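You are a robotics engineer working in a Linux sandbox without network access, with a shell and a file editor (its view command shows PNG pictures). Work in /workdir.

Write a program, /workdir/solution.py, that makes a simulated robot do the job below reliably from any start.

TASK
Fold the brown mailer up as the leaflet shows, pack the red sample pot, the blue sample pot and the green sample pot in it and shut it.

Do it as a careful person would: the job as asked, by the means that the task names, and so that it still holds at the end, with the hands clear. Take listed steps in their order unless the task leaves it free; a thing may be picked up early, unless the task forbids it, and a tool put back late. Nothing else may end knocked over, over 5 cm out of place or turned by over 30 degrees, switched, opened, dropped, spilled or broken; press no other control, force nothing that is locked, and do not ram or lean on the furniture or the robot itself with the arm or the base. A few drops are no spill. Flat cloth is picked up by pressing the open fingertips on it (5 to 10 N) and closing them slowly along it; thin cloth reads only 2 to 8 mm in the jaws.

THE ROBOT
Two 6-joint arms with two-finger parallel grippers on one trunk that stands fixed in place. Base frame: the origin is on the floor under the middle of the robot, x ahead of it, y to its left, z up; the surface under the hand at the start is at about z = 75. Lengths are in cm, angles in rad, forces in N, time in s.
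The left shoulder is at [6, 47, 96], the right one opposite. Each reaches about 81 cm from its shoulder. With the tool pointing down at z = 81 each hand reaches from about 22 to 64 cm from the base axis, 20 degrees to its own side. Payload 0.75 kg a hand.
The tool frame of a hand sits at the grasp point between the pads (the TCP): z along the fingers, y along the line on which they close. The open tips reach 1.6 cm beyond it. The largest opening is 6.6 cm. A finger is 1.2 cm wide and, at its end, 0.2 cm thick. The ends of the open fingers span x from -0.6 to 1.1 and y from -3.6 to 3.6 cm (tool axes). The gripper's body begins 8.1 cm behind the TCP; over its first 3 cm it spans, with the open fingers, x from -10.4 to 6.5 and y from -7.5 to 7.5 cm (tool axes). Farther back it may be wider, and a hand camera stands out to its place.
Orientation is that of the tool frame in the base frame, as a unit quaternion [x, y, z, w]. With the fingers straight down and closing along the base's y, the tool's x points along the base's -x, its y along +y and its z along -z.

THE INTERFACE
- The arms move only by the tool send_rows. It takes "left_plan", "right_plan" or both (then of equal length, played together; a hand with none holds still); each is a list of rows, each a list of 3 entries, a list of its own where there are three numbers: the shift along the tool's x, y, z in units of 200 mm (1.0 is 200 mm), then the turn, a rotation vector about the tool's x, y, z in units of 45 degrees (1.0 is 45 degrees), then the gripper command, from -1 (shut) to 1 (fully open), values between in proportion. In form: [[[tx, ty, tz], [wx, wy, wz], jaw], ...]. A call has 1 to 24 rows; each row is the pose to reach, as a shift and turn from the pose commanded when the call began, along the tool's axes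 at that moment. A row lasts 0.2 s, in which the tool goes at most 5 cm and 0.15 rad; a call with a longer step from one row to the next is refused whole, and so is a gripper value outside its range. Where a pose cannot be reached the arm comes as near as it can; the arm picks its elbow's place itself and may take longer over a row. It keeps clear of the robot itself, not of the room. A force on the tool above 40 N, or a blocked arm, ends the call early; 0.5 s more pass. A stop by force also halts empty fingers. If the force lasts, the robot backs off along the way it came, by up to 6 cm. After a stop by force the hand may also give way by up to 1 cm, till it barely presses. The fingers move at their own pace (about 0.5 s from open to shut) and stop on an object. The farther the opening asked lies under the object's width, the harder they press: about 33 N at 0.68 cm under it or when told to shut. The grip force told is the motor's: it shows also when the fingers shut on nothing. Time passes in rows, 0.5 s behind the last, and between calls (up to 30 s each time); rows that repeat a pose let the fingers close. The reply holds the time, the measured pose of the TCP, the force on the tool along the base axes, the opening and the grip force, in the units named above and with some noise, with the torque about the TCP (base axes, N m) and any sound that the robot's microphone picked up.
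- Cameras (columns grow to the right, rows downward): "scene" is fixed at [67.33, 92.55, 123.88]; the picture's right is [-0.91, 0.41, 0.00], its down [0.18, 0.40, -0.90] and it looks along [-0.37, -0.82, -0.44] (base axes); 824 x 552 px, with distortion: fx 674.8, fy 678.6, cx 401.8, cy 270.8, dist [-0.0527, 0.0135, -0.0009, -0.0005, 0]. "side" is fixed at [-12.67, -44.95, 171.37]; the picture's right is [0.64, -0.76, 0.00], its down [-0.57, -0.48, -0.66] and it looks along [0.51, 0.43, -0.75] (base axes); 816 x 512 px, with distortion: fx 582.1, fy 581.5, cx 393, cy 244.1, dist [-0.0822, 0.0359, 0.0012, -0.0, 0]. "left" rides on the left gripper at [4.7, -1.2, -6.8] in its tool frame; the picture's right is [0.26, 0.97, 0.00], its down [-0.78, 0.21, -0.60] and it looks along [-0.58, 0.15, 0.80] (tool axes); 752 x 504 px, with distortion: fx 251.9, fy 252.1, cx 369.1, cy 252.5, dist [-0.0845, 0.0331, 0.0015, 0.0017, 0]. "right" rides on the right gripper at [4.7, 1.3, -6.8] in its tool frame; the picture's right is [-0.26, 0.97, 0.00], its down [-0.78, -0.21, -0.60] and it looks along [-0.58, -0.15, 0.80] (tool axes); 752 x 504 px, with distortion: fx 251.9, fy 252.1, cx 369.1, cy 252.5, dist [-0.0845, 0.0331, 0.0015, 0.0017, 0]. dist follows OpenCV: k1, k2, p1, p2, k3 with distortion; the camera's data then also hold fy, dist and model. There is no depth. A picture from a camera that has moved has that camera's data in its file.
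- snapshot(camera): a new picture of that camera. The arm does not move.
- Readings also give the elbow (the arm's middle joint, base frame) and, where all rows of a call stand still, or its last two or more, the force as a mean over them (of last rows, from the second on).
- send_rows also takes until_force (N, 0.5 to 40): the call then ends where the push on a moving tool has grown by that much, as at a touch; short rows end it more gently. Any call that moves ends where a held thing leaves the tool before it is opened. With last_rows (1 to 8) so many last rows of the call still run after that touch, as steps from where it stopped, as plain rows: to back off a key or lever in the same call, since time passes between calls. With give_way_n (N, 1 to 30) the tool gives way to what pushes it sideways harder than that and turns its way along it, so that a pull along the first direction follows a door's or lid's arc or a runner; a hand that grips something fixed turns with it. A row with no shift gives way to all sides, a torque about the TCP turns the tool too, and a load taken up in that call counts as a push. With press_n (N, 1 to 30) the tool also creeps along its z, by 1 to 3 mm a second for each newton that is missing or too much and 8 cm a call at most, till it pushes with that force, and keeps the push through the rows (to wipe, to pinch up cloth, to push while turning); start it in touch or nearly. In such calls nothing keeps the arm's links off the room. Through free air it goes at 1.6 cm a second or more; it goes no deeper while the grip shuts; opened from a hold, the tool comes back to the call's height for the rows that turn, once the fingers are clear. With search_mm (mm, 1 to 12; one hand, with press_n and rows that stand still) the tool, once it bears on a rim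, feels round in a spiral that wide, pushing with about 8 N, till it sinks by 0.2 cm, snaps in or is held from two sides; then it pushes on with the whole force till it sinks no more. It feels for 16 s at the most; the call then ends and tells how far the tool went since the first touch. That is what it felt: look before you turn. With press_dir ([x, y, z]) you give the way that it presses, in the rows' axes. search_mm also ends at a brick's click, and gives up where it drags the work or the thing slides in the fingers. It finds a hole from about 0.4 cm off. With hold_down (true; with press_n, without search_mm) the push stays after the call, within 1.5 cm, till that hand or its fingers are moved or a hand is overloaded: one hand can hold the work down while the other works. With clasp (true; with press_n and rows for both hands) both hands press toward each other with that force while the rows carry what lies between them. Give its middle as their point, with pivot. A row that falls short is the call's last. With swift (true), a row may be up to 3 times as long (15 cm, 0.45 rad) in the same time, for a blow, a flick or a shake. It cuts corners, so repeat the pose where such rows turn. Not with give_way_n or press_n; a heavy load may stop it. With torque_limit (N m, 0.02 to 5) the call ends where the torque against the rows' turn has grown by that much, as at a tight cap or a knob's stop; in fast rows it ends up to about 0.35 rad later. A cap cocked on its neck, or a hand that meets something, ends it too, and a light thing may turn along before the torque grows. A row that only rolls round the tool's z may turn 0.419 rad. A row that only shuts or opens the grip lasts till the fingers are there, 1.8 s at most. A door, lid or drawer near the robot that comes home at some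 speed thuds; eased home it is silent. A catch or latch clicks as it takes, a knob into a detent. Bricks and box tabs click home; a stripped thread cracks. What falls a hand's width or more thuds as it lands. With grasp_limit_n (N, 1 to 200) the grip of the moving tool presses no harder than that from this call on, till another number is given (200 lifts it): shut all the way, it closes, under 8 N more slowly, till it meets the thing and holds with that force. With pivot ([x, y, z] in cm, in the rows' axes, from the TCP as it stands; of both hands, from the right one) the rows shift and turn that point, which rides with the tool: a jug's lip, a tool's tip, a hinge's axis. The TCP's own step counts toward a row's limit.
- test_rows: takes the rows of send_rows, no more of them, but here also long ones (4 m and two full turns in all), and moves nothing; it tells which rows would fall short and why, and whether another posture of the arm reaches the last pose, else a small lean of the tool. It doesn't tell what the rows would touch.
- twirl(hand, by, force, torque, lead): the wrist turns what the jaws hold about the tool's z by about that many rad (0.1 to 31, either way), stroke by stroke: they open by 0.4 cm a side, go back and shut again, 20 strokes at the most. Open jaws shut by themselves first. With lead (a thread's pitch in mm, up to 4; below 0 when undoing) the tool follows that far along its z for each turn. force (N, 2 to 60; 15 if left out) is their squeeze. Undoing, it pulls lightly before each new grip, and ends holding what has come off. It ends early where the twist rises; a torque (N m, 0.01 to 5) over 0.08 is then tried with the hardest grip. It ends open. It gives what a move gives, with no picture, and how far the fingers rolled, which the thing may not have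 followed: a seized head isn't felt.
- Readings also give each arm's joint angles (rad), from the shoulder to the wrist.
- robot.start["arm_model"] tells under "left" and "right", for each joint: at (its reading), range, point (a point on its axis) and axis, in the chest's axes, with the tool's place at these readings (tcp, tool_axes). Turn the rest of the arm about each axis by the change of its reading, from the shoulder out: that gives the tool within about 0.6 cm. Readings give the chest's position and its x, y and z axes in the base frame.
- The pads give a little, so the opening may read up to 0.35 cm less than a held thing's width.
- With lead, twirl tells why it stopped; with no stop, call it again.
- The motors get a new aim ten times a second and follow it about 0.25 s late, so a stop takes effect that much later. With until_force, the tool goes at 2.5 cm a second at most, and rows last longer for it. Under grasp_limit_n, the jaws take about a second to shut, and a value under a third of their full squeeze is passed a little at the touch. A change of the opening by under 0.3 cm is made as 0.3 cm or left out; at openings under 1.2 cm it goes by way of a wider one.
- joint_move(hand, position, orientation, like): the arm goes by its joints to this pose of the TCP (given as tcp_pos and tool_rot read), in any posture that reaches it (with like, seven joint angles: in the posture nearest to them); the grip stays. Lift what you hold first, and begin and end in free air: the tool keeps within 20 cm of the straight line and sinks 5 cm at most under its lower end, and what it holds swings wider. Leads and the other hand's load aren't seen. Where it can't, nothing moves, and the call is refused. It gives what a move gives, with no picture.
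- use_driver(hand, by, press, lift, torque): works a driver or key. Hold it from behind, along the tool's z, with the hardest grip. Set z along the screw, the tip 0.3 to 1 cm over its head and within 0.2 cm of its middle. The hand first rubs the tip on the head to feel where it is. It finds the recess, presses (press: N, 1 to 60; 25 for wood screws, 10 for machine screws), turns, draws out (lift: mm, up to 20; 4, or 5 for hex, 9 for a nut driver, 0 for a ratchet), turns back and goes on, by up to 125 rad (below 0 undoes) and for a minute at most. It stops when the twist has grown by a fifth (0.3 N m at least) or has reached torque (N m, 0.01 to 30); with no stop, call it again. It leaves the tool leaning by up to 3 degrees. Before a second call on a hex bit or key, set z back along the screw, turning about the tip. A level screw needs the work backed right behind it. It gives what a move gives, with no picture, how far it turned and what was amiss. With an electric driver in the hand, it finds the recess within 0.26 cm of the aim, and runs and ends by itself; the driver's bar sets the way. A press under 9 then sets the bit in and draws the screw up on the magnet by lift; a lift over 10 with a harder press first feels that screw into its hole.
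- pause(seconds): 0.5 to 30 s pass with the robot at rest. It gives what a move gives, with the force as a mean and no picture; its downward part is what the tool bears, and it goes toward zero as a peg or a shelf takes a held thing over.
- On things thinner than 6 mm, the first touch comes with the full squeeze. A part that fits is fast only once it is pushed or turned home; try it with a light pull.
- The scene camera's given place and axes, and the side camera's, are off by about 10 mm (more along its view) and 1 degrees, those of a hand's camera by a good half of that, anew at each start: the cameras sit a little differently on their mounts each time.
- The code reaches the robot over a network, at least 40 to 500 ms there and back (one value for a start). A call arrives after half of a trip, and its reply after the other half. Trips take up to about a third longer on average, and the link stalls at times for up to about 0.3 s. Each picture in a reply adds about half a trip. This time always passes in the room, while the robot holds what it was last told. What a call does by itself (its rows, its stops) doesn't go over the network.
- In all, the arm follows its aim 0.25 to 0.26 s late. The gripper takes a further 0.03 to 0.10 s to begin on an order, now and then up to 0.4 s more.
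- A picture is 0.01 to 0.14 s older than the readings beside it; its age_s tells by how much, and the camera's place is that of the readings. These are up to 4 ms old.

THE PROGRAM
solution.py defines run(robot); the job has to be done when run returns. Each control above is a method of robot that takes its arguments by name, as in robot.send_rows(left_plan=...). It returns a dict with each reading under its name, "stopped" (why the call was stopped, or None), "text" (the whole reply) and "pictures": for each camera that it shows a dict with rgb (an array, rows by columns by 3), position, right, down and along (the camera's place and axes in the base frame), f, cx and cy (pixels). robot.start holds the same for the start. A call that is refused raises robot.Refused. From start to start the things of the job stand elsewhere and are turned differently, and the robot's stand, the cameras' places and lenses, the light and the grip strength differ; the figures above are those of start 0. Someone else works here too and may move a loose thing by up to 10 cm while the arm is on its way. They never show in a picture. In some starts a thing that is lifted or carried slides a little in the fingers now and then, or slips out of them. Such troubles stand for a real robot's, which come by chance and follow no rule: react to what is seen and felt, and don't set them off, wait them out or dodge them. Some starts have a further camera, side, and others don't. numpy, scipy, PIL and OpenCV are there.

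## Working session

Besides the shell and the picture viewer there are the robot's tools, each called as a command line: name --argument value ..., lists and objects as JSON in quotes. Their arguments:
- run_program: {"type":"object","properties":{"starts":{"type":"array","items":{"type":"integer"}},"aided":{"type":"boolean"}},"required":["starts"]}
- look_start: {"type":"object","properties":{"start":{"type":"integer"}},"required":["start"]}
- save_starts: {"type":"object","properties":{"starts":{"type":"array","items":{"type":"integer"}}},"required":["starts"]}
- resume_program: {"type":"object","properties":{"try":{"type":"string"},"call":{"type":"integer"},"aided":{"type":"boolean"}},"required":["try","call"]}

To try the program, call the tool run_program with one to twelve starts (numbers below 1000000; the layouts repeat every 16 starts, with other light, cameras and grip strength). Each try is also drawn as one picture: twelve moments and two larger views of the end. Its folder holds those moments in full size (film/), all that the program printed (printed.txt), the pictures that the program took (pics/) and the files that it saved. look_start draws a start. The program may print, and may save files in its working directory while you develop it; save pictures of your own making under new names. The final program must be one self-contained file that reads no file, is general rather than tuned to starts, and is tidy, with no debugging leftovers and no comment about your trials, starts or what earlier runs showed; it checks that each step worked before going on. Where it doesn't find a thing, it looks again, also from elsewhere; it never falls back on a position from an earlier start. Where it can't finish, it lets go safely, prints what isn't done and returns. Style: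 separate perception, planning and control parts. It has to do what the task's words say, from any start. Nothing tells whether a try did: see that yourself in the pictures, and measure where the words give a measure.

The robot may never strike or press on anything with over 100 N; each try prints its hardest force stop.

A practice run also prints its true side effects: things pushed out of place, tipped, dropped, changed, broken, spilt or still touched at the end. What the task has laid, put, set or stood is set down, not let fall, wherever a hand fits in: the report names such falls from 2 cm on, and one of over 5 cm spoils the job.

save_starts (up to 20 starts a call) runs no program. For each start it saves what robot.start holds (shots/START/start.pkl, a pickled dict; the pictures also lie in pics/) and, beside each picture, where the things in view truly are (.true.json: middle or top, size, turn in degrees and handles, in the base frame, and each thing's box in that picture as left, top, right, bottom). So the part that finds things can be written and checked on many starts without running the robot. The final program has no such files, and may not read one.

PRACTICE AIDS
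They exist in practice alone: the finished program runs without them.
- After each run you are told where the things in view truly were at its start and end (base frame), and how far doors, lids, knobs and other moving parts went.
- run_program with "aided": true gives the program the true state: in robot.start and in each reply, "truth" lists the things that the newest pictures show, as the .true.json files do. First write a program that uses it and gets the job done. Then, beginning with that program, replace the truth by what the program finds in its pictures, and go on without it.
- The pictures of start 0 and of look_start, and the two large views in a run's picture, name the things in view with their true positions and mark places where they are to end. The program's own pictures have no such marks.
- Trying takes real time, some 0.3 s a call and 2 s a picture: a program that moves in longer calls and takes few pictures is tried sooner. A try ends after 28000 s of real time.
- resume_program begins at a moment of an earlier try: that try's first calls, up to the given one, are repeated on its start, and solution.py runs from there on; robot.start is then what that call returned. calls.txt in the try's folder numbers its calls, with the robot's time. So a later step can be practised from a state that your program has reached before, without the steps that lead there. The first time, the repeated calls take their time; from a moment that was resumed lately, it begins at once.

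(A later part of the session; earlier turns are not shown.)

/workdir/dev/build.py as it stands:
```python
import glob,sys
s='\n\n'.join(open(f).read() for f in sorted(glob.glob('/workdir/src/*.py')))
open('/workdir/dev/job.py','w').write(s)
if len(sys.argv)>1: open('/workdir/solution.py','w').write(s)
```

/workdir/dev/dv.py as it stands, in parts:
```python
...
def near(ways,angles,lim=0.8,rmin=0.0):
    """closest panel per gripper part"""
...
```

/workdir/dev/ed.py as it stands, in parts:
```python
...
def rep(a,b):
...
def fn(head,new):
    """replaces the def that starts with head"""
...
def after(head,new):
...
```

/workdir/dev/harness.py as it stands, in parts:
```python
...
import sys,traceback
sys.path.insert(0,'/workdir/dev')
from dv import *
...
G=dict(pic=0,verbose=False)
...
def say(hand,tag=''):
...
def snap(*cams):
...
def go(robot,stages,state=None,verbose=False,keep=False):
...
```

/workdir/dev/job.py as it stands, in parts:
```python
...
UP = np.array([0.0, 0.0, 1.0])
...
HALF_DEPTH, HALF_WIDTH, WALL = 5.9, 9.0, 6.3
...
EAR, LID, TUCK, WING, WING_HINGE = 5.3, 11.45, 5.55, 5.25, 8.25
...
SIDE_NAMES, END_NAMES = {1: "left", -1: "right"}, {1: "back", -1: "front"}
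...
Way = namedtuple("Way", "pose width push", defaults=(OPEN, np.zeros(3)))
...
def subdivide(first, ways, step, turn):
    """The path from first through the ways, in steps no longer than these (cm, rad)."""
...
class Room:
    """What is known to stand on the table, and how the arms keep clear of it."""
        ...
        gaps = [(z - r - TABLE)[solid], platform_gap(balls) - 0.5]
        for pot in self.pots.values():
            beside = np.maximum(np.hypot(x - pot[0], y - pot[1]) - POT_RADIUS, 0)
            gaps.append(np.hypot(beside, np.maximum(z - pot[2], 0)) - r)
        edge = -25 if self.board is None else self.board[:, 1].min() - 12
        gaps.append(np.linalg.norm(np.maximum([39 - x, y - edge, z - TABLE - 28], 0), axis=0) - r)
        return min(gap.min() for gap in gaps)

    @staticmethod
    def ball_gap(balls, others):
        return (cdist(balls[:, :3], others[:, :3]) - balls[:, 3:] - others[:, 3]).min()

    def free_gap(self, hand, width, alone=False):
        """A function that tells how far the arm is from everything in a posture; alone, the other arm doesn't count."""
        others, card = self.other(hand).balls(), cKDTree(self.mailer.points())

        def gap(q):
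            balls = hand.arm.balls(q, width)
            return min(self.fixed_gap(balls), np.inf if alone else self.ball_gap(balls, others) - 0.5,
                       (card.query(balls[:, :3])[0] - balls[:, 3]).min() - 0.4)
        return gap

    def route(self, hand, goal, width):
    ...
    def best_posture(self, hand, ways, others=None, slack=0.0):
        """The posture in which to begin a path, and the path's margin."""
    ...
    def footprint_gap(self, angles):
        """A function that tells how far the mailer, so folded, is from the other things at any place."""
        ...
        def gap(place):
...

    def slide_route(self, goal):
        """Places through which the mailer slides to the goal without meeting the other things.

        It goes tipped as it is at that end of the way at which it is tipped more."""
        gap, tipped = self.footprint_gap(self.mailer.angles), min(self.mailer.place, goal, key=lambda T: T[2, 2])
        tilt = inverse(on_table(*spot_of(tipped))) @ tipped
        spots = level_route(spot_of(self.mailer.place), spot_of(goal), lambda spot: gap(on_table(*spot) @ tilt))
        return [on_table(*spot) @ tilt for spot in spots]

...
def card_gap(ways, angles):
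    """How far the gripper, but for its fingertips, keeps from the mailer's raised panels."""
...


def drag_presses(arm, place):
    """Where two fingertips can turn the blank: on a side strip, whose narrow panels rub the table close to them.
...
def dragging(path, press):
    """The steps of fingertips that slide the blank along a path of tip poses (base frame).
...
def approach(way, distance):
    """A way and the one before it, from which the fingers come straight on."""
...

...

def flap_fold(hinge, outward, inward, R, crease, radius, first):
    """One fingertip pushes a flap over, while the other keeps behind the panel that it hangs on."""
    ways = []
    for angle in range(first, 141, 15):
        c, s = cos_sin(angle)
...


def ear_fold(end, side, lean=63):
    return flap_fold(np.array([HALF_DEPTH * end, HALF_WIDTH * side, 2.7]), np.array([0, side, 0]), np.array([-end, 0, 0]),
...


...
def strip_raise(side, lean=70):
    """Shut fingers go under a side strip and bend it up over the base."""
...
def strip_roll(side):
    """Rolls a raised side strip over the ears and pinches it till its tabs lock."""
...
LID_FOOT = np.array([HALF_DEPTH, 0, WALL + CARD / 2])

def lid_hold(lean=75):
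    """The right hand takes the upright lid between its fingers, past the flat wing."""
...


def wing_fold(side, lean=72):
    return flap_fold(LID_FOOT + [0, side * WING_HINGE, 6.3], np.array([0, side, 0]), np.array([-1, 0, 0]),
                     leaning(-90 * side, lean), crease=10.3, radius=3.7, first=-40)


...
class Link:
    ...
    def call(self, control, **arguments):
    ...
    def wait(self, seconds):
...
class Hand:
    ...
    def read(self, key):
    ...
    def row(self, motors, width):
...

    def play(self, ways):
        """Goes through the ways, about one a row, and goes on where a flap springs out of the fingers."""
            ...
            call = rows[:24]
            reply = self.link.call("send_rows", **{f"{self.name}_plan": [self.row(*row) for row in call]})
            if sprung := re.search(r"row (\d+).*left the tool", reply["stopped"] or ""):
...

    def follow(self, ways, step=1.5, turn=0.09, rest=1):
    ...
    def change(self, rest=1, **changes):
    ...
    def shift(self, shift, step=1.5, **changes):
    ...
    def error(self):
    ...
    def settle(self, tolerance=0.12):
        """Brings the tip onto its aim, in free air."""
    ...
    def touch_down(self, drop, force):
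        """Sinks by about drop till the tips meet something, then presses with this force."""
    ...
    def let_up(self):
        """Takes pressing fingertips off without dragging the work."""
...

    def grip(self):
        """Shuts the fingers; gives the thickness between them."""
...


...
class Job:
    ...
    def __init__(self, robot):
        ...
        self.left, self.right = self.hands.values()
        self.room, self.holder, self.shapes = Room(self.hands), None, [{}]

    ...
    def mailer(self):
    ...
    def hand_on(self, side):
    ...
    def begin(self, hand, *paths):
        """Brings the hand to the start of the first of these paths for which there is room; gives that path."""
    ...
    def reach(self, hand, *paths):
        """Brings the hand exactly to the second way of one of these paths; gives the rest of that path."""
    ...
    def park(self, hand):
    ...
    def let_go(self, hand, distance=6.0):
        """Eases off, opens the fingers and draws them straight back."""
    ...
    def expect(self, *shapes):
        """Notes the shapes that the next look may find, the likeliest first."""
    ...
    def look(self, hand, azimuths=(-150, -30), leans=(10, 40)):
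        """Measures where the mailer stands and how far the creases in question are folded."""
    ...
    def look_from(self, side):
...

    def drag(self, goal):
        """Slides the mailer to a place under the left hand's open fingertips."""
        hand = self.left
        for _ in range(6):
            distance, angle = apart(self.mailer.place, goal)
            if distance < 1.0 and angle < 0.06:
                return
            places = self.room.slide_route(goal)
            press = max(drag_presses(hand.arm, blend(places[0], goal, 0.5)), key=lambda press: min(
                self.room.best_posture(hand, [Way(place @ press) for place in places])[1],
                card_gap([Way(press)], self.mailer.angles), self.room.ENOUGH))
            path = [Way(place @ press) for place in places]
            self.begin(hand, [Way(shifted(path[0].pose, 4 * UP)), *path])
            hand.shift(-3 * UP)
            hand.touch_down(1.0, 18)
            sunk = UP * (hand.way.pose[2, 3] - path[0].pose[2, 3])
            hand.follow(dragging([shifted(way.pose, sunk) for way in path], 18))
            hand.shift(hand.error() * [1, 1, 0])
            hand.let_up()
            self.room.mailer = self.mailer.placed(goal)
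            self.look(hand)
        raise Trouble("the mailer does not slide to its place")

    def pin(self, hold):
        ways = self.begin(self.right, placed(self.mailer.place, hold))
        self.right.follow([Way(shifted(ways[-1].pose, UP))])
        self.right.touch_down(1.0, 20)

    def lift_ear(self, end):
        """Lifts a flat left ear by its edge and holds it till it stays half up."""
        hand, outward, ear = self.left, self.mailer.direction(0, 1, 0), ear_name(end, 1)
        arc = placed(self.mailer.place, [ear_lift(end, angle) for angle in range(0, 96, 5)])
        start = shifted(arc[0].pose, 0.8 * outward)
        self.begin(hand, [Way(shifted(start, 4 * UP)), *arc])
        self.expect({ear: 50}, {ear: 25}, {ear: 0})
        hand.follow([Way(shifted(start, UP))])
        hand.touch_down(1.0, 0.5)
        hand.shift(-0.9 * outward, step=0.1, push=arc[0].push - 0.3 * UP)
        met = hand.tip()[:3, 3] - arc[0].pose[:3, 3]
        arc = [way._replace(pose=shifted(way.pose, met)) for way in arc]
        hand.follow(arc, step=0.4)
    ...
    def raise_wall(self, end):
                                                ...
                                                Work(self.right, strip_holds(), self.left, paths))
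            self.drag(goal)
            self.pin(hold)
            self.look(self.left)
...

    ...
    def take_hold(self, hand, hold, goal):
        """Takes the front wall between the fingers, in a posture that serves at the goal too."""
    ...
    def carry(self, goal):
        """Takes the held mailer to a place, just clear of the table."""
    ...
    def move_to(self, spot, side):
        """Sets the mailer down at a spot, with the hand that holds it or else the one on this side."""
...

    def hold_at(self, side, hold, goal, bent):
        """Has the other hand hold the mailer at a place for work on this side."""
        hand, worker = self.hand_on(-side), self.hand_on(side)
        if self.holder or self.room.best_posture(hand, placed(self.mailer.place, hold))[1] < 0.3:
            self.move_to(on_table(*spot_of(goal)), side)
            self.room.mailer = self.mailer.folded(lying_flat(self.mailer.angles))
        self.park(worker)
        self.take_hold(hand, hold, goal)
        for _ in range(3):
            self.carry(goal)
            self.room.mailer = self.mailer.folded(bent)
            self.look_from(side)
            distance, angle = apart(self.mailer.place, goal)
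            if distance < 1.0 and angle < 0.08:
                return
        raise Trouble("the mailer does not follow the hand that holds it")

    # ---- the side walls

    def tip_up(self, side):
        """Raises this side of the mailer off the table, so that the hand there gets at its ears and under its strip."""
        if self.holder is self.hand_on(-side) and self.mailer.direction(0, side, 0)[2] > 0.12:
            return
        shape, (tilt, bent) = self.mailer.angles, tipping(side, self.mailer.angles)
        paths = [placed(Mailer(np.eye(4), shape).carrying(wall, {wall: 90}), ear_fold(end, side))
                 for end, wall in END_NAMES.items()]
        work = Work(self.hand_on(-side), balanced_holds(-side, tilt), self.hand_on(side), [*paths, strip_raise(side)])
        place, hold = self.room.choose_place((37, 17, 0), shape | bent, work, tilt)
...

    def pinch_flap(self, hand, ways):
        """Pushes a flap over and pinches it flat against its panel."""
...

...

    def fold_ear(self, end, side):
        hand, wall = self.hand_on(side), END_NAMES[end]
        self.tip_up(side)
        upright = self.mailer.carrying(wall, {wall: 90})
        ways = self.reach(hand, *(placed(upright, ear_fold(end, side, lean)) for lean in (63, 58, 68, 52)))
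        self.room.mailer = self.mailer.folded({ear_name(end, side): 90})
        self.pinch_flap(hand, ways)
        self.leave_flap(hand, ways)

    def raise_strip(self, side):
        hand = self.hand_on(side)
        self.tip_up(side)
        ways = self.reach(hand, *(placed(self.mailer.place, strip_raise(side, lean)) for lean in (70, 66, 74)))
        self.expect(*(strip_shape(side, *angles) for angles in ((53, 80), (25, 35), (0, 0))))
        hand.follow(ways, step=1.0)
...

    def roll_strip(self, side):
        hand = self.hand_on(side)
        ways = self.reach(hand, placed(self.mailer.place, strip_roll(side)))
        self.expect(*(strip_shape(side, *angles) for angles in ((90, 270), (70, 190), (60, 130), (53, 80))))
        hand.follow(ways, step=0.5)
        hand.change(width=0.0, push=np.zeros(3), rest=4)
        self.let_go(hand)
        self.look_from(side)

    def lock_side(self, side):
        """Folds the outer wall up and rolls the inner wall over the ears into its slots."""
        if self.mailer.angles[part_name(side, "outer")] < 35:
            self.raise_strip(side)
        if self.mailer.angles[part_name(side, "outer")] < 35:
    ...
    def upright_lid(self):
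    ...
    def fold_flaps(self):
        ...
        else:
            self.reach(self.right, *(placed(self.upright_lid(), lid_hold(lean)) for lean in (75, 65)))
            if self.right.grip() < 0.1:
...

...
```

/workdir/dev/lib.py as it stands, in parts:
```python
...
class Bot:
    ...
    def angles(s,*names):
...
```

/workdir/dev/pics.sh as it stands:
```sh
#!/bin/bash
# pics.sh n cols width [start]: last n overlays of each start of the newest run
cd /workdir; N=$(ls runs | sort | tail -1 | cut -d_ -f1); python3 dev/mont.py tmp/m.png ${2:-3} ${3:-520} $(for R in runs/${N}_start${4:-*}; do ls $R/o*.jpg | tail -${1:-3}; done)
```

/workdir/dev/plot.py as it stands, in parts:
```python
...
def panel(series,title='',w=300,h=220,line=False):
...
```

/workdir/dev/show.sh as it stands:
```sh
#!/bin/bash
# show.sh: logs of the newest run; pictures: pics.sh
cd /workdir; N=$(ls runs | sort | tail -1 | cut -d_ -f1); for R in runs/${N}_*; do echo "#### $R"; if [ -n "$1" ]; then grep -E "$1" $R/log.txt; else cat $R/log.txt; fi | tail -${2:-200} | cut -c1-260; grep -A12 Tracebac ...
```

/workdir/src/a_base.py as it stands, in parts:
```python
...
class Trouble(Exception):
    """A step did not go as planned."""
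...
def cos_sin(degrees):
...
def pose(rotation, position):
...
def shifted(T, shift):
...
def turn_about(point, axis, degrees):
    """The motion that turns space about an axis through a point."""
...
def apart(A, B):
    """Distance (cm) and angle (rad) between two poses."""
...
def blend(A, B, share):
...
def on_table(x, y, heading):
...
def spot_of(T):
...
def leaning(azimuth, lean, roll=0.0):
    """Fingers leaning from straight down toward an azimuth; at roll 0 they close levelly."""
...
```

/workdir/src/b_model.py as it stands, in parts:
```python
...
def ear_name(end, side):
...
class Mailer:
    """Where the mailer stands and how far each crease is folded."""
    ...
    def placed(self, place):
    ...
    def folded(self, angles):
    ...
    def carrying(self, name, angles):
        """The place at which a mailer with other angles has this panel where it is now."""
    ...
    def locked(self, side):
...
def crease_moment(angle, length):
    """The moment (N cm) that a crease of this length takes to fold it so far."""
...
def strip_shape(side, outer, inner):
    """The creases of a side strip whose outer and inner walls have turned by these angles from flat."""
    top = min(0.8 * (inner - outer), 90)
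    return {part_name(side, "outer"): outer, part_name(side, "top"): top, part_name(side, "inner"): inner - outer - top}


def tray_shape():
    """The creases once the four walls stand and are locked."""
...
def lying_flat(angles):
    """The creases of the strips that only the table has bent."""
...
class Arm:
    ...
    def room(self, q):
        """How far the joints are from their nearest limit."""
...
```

```bash
cd /workdir
cat > tmp/e1.py <<'E'
import sys; sys.path.insert(0,'/workdir/dev')
from ed import *
# grip limit
rep('''self.link.call("send_rows", **{f"{self.name}_plan": [self.row(*row) for row in call]})''','''self.link.call("send_rows", **{f"{self.name}_plan": [self.row(*row) for row in call]}, **options)''')
rep('def play(self, ways):','def play(self, ways, **options):')
after('def grip(self):','''
    def squeeze(self, force, width=0.0):
        """Moves the fingers to this opening, and from now on presses them together no harder than this."""
        self.play([self.way._replace(width=width)] * 6, grasp_limit_n=force)
''')
# flaps
fn('def flap_fold(','''
def flap_fold(hinge, outward, inward, R, crease):
    """One fingertip pushes a flap over, while the other keeps behind the panel that it hangs on."""
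    ways = []
    for angle in range(-40, 141, 15):
        (c, s), radius = cos_sin(angle), np.interp(angle, [95, 140], [4.0, 3.0])
        offset = radius * s + np.interp(angle, [70, 110], [-0.35, 0.2])
        width = max(1.4, offset + np.interp(angle, [100, 135], [1.2, 0.4]))
        push = crease_moment(max(angle, 0), crease) / radius * (inward * max(c, 0) - outward * s)
        ways.append(Way(pose(R, hinge + outward * radius * c + inward * (offset - width / 2)), width, push))
    return [*approach(ways[0], 5), *ways[1:]]
''')
fn('def ear_fold(','''
def ear_fold(end, side, wall, lean=64):
    """Folds an ear in; a wall that leans outward comes upright under the push."""
    foot = np.array([HALF_DEPTH * end, HALF_WIDTH * side, 0])
    ways = flap_fold(foot + 2.7 * UP, np.array([0, side, 0]), np.array([-end, 0, 0]), leaning(-90 * side, lean), crease=5.6)
    return [placed(turn_about(foot, [0, end, 0], np.interp(i, [2, 6], [90 - wall, 0])), [way])[0] for i, way in enumerate(ways)]
''')
rep('leaning(-90 * side, lean), crease=10.3, radius=3.7, first=-40)','leaning(-90 * side, lean), crease=10.3)')
fn('def lid_hold(','''
def lid_hold(side, lean=75):
    """The hand on this side takes the upright lid between its fingers, past the flat wing."""
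    return approach(Way(pose(leaning(-90 * side, lean), LID_FOOT + [0, side * (WING_HINGE - 1.5), 6]), 4.0), 8.5)
''')
rep('lid_hold(lean)) for lean in (75, 65)','lid_hold(-1, lean)) for lean in (75, 65)')
fn('def drag(self, goal)','''
    def drag(self, goal):
        """Slides the flat blank toward a place under the left hand's open fingertips."""
        hand, places = self.left, self.room.drag_leg(goal)
        press = max(drag_presses(hand.arm, blend(places[0], places[-1], 0.5)), key=lambda press: min(
            self.room.best_posture(hand, [Way(place @ press) for place in places])[1],
            card_gap([Way(press)], self.mailer.angles), self.room.ENOUGH))
        path = [Way(place @ press) for place in places]
        self.begin(hand, [Way(shifted(path[0].pose, 4 * UP)), *path])
        hand.shift(-3 * UP)
        hand.touch_down(1.0, 18)
        sunk = UP * (hand.way.pose[2, 3] - path[0].pose[2, 3])
        self.room.mailer = self.mailer.placed(places[-1])
        hand.follow(dragging([shifted(way.pose, sunk) for way in path], 18))
        hand.shift(hand.error() * [1, 1, 0])
        hand.let_up()

    def tow(self, goal):
        """Slides the mailer to a place by its upright lid."""
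        hand, places = self.left, self.room.slide_route(goal)
        holds = [lid_hold(1, lean) for lean in (75, 65, 85)]
        ways = self.reach(hand, *([*placed(self.upright_lid(), hold), *(Way(place @ hold[-1].pose, 0.0) for place in places)]
                                  for hold in holds))
        if hand.grip() < 0.1:
            raise Trouble("the fingers missed the lid")
        self.room.mailer = self.mailer.placed(goal).folded({"back": 88})
        hand.follow([Way(shifted(way.pose, 0.3 * UP), 0.0) for way in ways], step=0.8, turn=0.04)
        hand.settle(0.2)
        hand.shift(-0.3 * UP)
        self.let_go(hand, 8.5)

    def slide(self, goal):
        for _ in range(9):
            distance, angle = apart(self.mailer.place, goal)
            if distance < 1.0 and angle < 0.06:
                return
            (self.tow if self.mailer.angles["back"] > 60 else self.drag)(goal)
            self.look(self.left)
        raise Trouble("the mailer does not slide to its place")
''')
rep('            self.drag(goal)\n','            self.slide(goal)\n')
after('def slide_route(self, goal)','''
    def drag_leg(self, goal):
        """The first places of a slide, as far as the blank may go unwatched: it strays by a share of its way."""
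        gap, (start, *places) = self.footprint_gap(self.mailer.angles), self.slide_route(goal)
        steps = [way.pose for way in subdivide(Way(start), [Way(places[0])], 1.0, 0.04)]
        count = next((i for i, place in enumerate(steps) if i > max(3, 3 * gap(place))), len(steps))
        return [start, steps[count - 1]]
''')
fn('def hold_at(self','''
    def hold_at(self, side, hold, goal, bent):
        """Has the other hand hold the mailer at a place for work on this side."""
        hand, worker = self.hand_on(-side), self.hand_on(side)
        if self.holder or self.room.best_posture(hand, placed(self.mailer.place, hold))[1] < 0.3:
            self.move_to(on_table(*spot_of(goal)), side)
            self.room.mailer = self.mailer.folded(lying_flat(self.mailer.angles))
        self.park(worker)
        self.take_hold(hand, hold, goal)
        self.carry(goal)
        self.room.mailer = self.mailer.folded(bent)
        self.check_hold(side)

    def check_hold(self, side):
        """Looks at the held mailer from this side, and puts it right where it has slid in the fingers."""
        for _ in range(3):
            self.look_from(side)
            distance, angle = apart(self.mailer.place, self.held_at)
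            if distance < 1.2 and angle < 0.07:
                return
            self.carry(self.held_at)
        raise Trouble("the mailer does not follow the hand that holds it")
''')
rep('''        self.room.mailer = self.mailer.placed(goal)
        if hand.width() < 0.1:''','''        self.room.mailer, self.held_at = self.mailer.placed(goal), goal
        if hand.width() < 0.1:''')
rep('self.room, self.holder, self.shapes = Room(self.hands), None, [{}]','self.room, self.holder, self.held_at, self.shapes = Room(self.hands), None, None, [{}]')
rep('''        paths = [placed(Mailer(np.eye(4), shape).carrying(wall, {wall: 90}), ear_fold(end, side))
                 for end, wall in END_NAMES.items()]
''','''        paths = [ear_fold(end, side, shape[wall]) for end, wall in END_NAMES.items()]
''')
fn('def pinch_flap(self','''
    @staticmethod
    def pinch_flap(hand, ways, width):
        """Pushes a flap over and pinches it toward its panel."""
        hand.follow(ways, step=0.4)
        hand.follow([Way(ways[-1].pose, width)], rest=5)
''')
fn('def fold_ear(self','''
    def fold_ear(self, end, side):
        hand, wall, ear = self.hand_on(side), END_NAMES[end], ear_name(end, side)
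        self.tip_up(side)
        ways = self.reach(hand, *(placed(self.mailer.place, ear_fold(end, side, self.mailer.angles[wall], lean))
                                  for lean in (64, 60)))
        self.expect({ear: 92, wall: 88}, {ear: 25, wall: 88})
        self.pinch_flap(hand, ways, 1.2)
        self.link.wait(8)
        self.leave_flap(hand, ways)
        self.check_hold(side)
        if self.mailer.angles[ear] < 70:
            raise Trouble(f"the {ear} does not stay folded")
''')
rep('''        self.pinch_flap(hand, ways)
        hand.change(push=-8 * UP)''','''        self.pinch_flap(hand, ways, 0.9)
        hand.change(push=-8 * UP)''')
fn('def roll_strip(self','''
    def roll_strip(self, side):
        hand = self.hand_on(side)
        ways = self.reach(hand, placed(self.mailer.place, strip_roll(side)))
        self.expect(*(strip_shape(side, *angles) for angles in ((90, 270), (52, 152), (53, 80))))
        hand.follow(ways, step=0.5)
        hand.squeeze(8)
        hand.change(push=-24 * UP, rest=4)
        hand.change(push=np.zeros(3))
        hand.squeeze(200, hand.width())
        self.let_go(hand)
        self.look_from(side)
''')
rep('top = min(0.8 * (inner - outer), 90)','top = np.interp(inner - outer, [0, 28, 100, 180], [0, 26, 40, 90])')
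E
python3 tmp/e1.py && python3 dev/build.py && sed -i "s/^wrap(job.Job,'pinch_flap'.*/wrap(job.Job,'leave_flap',lambda r,*a: None) if 0 else None/" dev/harness.py && cat >> dev/harness.py <<'E'
_leave=job.Job.leave_flap
def leave_flap(h,ways):
    say(h,'pinched F=%.1f'%h.read('grip_force')); snap(h.name) if G['verbose'] else None
    _leave(h,ways)
job.Job.leave_flap=staticmethod(leave_flap)
E
grep -n "def recognise" -A22 src/c_see.py; python3 - <<'E'
import sys; sys.path.insert(0,'/workdir/tmp')
from p1 import *
for end,wall in END_NAMES.items():
  for lean in (60,64):
    print(wall,lean); near(ear_fold(end,-1,90,lean)[-5:],{'back':90,'front':90,ear_name(end,-1):130},0.6,0.5)
print('start'); near(ear_fold(1,-1,72)[:2],{'back':72,'front':90,'right back ear':-17},1.2,0)
print('wing'); near(wing_fold(1)[-5:],tray_shape()|{'tuck':72,'left wing':130},0.8,0.5)
for w in strip_roll(-1): print(w.pose[:3,3],round(w.width,2),w.push)
for w in strip_raise(-1): print(w.pose[:3,3],round(w.width,2),w.push)
E
```

```text
267:def recognise(view, guesses, hinges, freedom):
268-    """The best fit from any of the guesses; where none is good, it is sought farther off and with looser creases."""
269-    def best(fits):
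270-        return max(enumerate(fits), key=lambda pair: pair[1].match - 0.003 * (pair[0] > 0))[1]
271-    fit = best([fit_mailer([view], guess, hinges, freedom) for guess in guesses])
272-    if fit.match < 0.97:
273-        moved = [search_mailer(view, guess, span=14, turn=40, step=1.25) for guess in guesses]
274-        fit = best([fit, *(fit_mailer([view], guess, hinges, freedom) for guess in moved)])
275-    if fit.match < 0.97:
276-        loose = {name: 8 for name in PANELS if name in ("front", "lid", "tuck") or name.endswith(("ear", "wing"))}
277-        fit = best([fit, fit_mailer([view], fit.mailer, loose | hinges, freedom)])
278-    return fit
279-
280-
281-def locate_camera(view, blank):
282-    """The pose of a hand's camera in the flat blank's frame, or None where the blank doesn't show well."""
283-    for span in (0, 5, 12):
284-        seen = search_mailer(view, blank, span, turn=2 * span, step=1.25)
285-        fit = fit_mailer([view], seen, freedom=FIXED, camera_slack=LOOSE_CAMERA,
286-                         reaches=(40, 40, 30, 20, 12, 8, 5, 3, 3, 3))
287-        if fit.match > 0.96 and fit.edges > 100:
288-            return inverse(seen.place) @ fit.cameras[0]
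289-    return None
back 60
2 dum/right wing:0.6
3 f-/back:0.4 f-/right wing:0.6 dum/right wing:0.0
4 f-/back:0.1 f-/right back ear:0.4 f-/right wing:0.3 dum/right wing:-0.3
back 64
3 f-/back:0.5 dum/right wing:0.5
4 f-/back:0.1 f-/right back ear:0.3 f-/right wing:0.5 dum/right wing:0.2
front 60
3 f+/front:0.4
4 f+/front:0.1 f+/right front ear:0.4
front 64
3 f+/front:0.5
4 f+/front:0.1 f+/right front ear:0.3
start
1 f+/right back ear:0.3
wing
3 f+/lid:0.7 f+/left wing:0.8
4 f+/lid:0.2 f+/left wing:0.4
[ -0.7  -19.64  12.19] 1.4 [0. 0. 0.]
[  0.3  -17.64   8.19] 1.4 [0. 0. 0.]
[  0.3  -14.45  10.21] 1.4 [0.   0.18 0.02]
[  0.3  -10.58  10.85] 1.4 [ 0.    1.01 -0.37]
[ 0.3  -8.57 10.1 ] 3.27 [ 0.    1.36 -1.36]
[ 0.3  -7.71  8.6 ] 4.98 [ 0.    0.86 -2.37]
[ 0.3  -7.53  7.15] 5.33 [ 0.  0. -3.]
[ 0.3  -7.41  5.71] 4.84 [ 0.   -1.2  -3.29]
[ 0.3  -7.45  4.67] 4.19 [-0.  -0.  -3.5]
[ 0.3  -7.76  3.78] 3.57 [-0.  -0.  -3.5]
[ 0.3  -8.17  3.08] 2.75 [-0.  -0.  -3.5]
[ 0.3  -8.66  2.61] 1.79 [-0.  -0.  -3.5]
[ 0.3  -9.    2.45] 1.1 [-0.  -0.  -3.5]
[ -1.5  -24.73  -2.46] 0.0 [ 0. -0.  0.]
[ -1.5  -20.23  -2.96] 0.0 [ 0. -0.  0.]
[ -1.5  -20.66   0.2 ] 0.0 [0.   0.06 0.35]
[ -1.5  -20.17   3.39] 0.0 [0.   0.3  0.59]
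[ -1.5  -18.31   6.9 ] 0.0 [0.   0.69 0.62]
[ -1.5  -15.46   9.42] 0.0 [0.   1.12 0.41]
[ -1.5  -12.26  10.77] 0.0 [ 0.    1.46 -0.05]
[-1.5  -9.27 11.05] 0.0 [ 0.    1.56 -0.63]
[-1.5  -6.49 10.49] 0.0 [ 0.    1.41 -1.27]
[-1.5  -5.06  9.2 ] 0.0 [ 0.    0.82 -1.75]
```

```bash
cd /workdir && cat >> dev/harness.py <<'E'
def lock_test(j,side):
    h=j.hand_on(side); snap(h.name); say(h,'before')
    h.squeeze(8); say(h,'sq F=%.1f'%h.read('grip_force')); snap(h.name)
    for f in (8,14,20,26):
        h.change(push=-f*UP,rest=3); say(h,f'push{f} F=%.1f'%h.read('grip_force')); snap(h.name)
    h.squeeze(200); say(h,'full F=%.1f'%h.read('grip_force')); snap(h.name)
    h.change(push=np.zeros(3)); j.let_go(h); j.look_from(side)
E
cat > solution.py <<'E'
import sys; sys.path.insert(0,'/workdir/dev')
from harness import *
def run(robot):
    go(robot,['j.held_at=j.mailer.place; lock_test(j,-1); assert j.mailer.locked(-1)']+steps(6,8)+['G["verbose"]=True']+steps(9),state='/workdir/runs/046_start2/fail.pkl',keep=True)
E
```

```text
(no output)
```

resume_program --try "046_start2" --call 357 --aided true

```text
start 2: the program ran to its end; ended at 699 s after 22 calls; force stops 0; side effects: samples board was pushed out of place; mailer front is still touched; picture: runs/049_start2/film.png
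truly, at the start (base frame, cm): brown mailer middle [34.0, 26.7, 75.1], turned -91.0 degrees; red sample pot middle [35.1, -16.3, 77.2], turned -5.0 degrees; brown mailer inside top [34.4, 26.7, 75.3], turned -91.0 degrees; blue sample pot middle [35.7, -8.8, 77.2], turned -5.0 degrees; green sample pot middle [36.3, -1.3, 77.2], turned -5.0 degrees; brown mailer back wall middle [43.1, 26.6, 75.1], turned to -0.0 degrees (shut 90.0, open 0.0); brown mailer left outer wall middle [34.2, 39.2, 75.1], turned to -0.0 degrees (shut 90.0, open 0.0); brown mailer left back ear middle [43.1, 38.2, 75.1], turned to 0.0 degrees (shut 90.0, open 0.0); brown mailer front wall middle [25.0, 26.8, 75.1], turned to 0.0 degrees (shut 90.0, open 0.0); brown mailer left wall top middle [34.2, 42.7, 75.1], turned to 0.0 degrees (shut 90.0, open 0.0); brown mailer left front ear middle [25.2, 38.4, 75.1], turned to -0.0 degrees (shut 90.0, open 0.0); brown mailer lid middle [51.9, 26.5, 75.1], turned to -0.0 degrees (shut 90.0, open 0.0); brown mailer left inner wall middle [34.2, 46.1, 75.1], turned to 0.0 degrees (shut 90.0, open 0.0); brown mailer right outer wall middle [33.8, 14.2, 75.1], turned to -0.0 degrees (shut 90.0, open 0.0); sample board middle [35.7, -8.8, 75.2], turned -5.0 degrees; brown mailer right back ear middle [42.8, 15.0, 75.1], turned to 0.0 degrees (shut 90.0, open 0.0)
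truly, at the end (base frame, cm): brown mailer middle [37.3, 13.8, 75.5], turned -97.0 degrees; red sample pot middle [34.4, -21.1, 77.2], turned -8.0 degrees; brown mailer inside top [37.7, 13.7, 75.6], turned -97.0 degrees; blue sample pot middle [35.4, -13.8, 77.2], turned -8.0 degrees; green sample pot middle [36.3, -6.7, 77.2], turned -8.0 degrees; brown mailer front wall middle [31.4, 14.5, 78.6], turned to 88.9 degrees (shut 90.0, open 0.0); brown mailer left front ear middle [32.9, 26.1, 78.1], turned to 3.8 degrees (shut 90.0, open 0.0); brown mailer left outer wall middle [38.7, 26.2, 75.2], turned to 1.7 degrees (shut 90.0, open 0.0); brown mailer back wall middle [43.6, 13.2, 78.6], turned to 83.0 degrees (shut 90.0, open 0.0); brown mailer left wall top middle [39.1, 29.7, 75.2], turned to 1.1 degrees (shut 90.0, open 0.0); brown mailer right front ear middle [33.0, 5.3, 78.9], turned to 89.4 degrees (shut 90.0, open 0.0); brown mailer left back ear middle [44.6, 24.7, 78.1], turned to 5.5 degrees (shut 90.0, open 0.0); brown mailer lid middle [44.7, 13.3, 87.4], turned to -0.1 degrees (shut 90.0, open 0.0); brown mailer right inner wall middle [36.2, 3.7, 82.7], turned to 66.1 degrees (shut 90.0, open 0.0); brown mailer left lid wing middle [45.9, 23.8, 87.1], turned to 0.4 degrees (shut 90.0, open 0.0); brown mailer left inner wall middle [39.5, 33.1, 75.3], turned to 1.1 degrees (shut 90.0, open 0.0)
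truly, parts that move: brown mailer back wall turns from 90 (shut) to 0 (open) degrees: -0 at the start, -0 to 83.3 on the way, 83 at the end; brown mailer left outer wall turns from 90 (shut) to 0 (open) degrees: -0 at the start, -0 to 2 on the way, 1.7 at the end; brown mailer left back ear turns from 90 (shut) to 0 (open) degrees: 0 at the start, 0 to 5.5 on the way, 5.5 at the end; brown mailer front wall turns from 90 (shut) to 0 (open) degrees: 0 at the start, 0 to 89.7 on the way, 88.9 at the end; brown mailer left wall top turns from 90 (shut) to 0 (open) degrees: 0 at the start, 0 to 1.2 on the way, 1.1 at the end; brown mailer left front ear turns from 90 (shut) to 0 (open) degrees: -0 at the start, -0 to 3.8 on the way, 3.8 at the end; brown mailer lid turns from 90 (shut) to 0 (open) degrees: -0 at the start, -0.1 to -0 on the way, -0.1 at the end; brown mailer left inner wall turns from 90 (shut) to 0 (open) degrees: 0 at the start, 0 to 1.1 on the way, 1.1 at the end
```

```bash
cd /workdir; dev/show.sh "" 150 | cut -c1-300
```

```text
#### runs/049_start2
   TRUE [37.3, 14.0] -6.0 tilt0 front=89 back=82 lbe=6 lfe=4 rbe=90 rfe=90 ro=90 rt=69 ri=108
  [358] before r tip [-0.1 -8.7  2.7] err [0. 0. 0.] felt [-0. -1. -1.] w 1.14
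  [359] sq F=7.2 r tip [-0.  -8.7  2.7] err [-0.1  0.   0. ] felt [-1. -1.  0.] w 0.9
   TRUE [37.4, 14.1] -5.0 tilt0 front=90 back=82 lbe=6 lfe=4 rbe=90 rfe=90 ro=90 rt=68 ri=112
  [361] push8 F=7.0 r tip [-0.4 -8.8  2.4] err [0.3 0.2 0.3] felt [-2. -2. -0.] w 0.93
   TRUE [37.3, 14.0] -6.0 tilt0 front=90 back=83 lbe=6 lfe=4 rbe=90 rfe=90 ro=90 rt=68 ri=112
  [363] push14 F=7.3 r tip [-1.2 -9.   1.9] err [1.1 0.4 0.8] felt [-1. -1. -2.] w 0.9
   TRUE [37.0, 13.8] -8.0 tilt0 front=90 back=83 lbe=6 lfe=4 rbe=90 rfe=90 ro=90 rt=68 ri=112
  [365] push20 F=7.6 r tip [-2.  -9.2  1.3] err [1.9 0.5 1.4] felt [-1. -1. -1.] w 0.93
   TRUE [36.8, 13.6] -10.0 tilt0 front=90 back=83 lbe=6 lfe=4 rbe=90 rfe=90 ro=90 rt=69 ri=111
  [367] push26 F=8.0 r tip [-2.5 -9.2  0.9] err [2.4 0.6 1.8] felt [-2. -1. -3.] w 0.93
   TRUE [36.7, 13.5] -10.0 tilt0 front=90 back=83 lbe=6 lfe=4 rbe=90 rfe=90 ro=90 rt=69 ri=111
  [369] full F=31.8 r tip [-2.5 -9.2  0.9] err [2.4 0.6 1.8] felt [-2. -1. -3.] w 0.87
   TRUE [36.7, 13.5] -10.0 tilt0 front=89 back=83 lbe=6 lfe=4 rbe=90 rfe=90 ro=90 rt=69 ri=111
  [378] look#8 m=0.99 e=244 [37.6 13.9 -6.8] tilt [-1.9 -1.4] front=92 back=87 lid=-4 tuck=3 lbe=5 lfe=6 lw=-3 rbe=91 rfe=90 rw=4 ro=50 rt=79 ri=22 | TRUE [37.3, 13.8] -7.0 tilt2 front=89 back=83 lbe=6 lfe=4 lo=2 rbe=90 rfe=89 ro=52 rt=38 ri=66
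FAILED j.held_at=j.mailer.place; lock_test(j,-1); assert j.mailer.locked(-1) AssertionError() []
   TRUE [37.3, 13.8] -7.0 tilt2 front=89 back=83 lbe=6 lfe=4 lo=2 rbe=90 rfe=89 ro=52 rt=38 ri=66
```

```bash
cd /workdir; ls; wc -l src/*.py dev/*.py
```

```text
dev
pics
runs
shots
solution.py
src
start0
tmp
   140 src/a_base.py
   230 src/b_model.py
   356 src/c_see.py
   588 src/d_plan.py
   199 src/e_move.py
   607 src/f_job.py
   134 dev/box.py
     4 dev/build.py
   127 dev/ctl.py
    44 dev/dv.py
    25 dev/ed.py
   114 dev/harness.py
  2130 dev/job.py
   160 dev/lib.py
    13 dev/mont.py
    11 dev/ov.py
    14 dev/plot.py
   112 dev/vis.py
  5008 total
```

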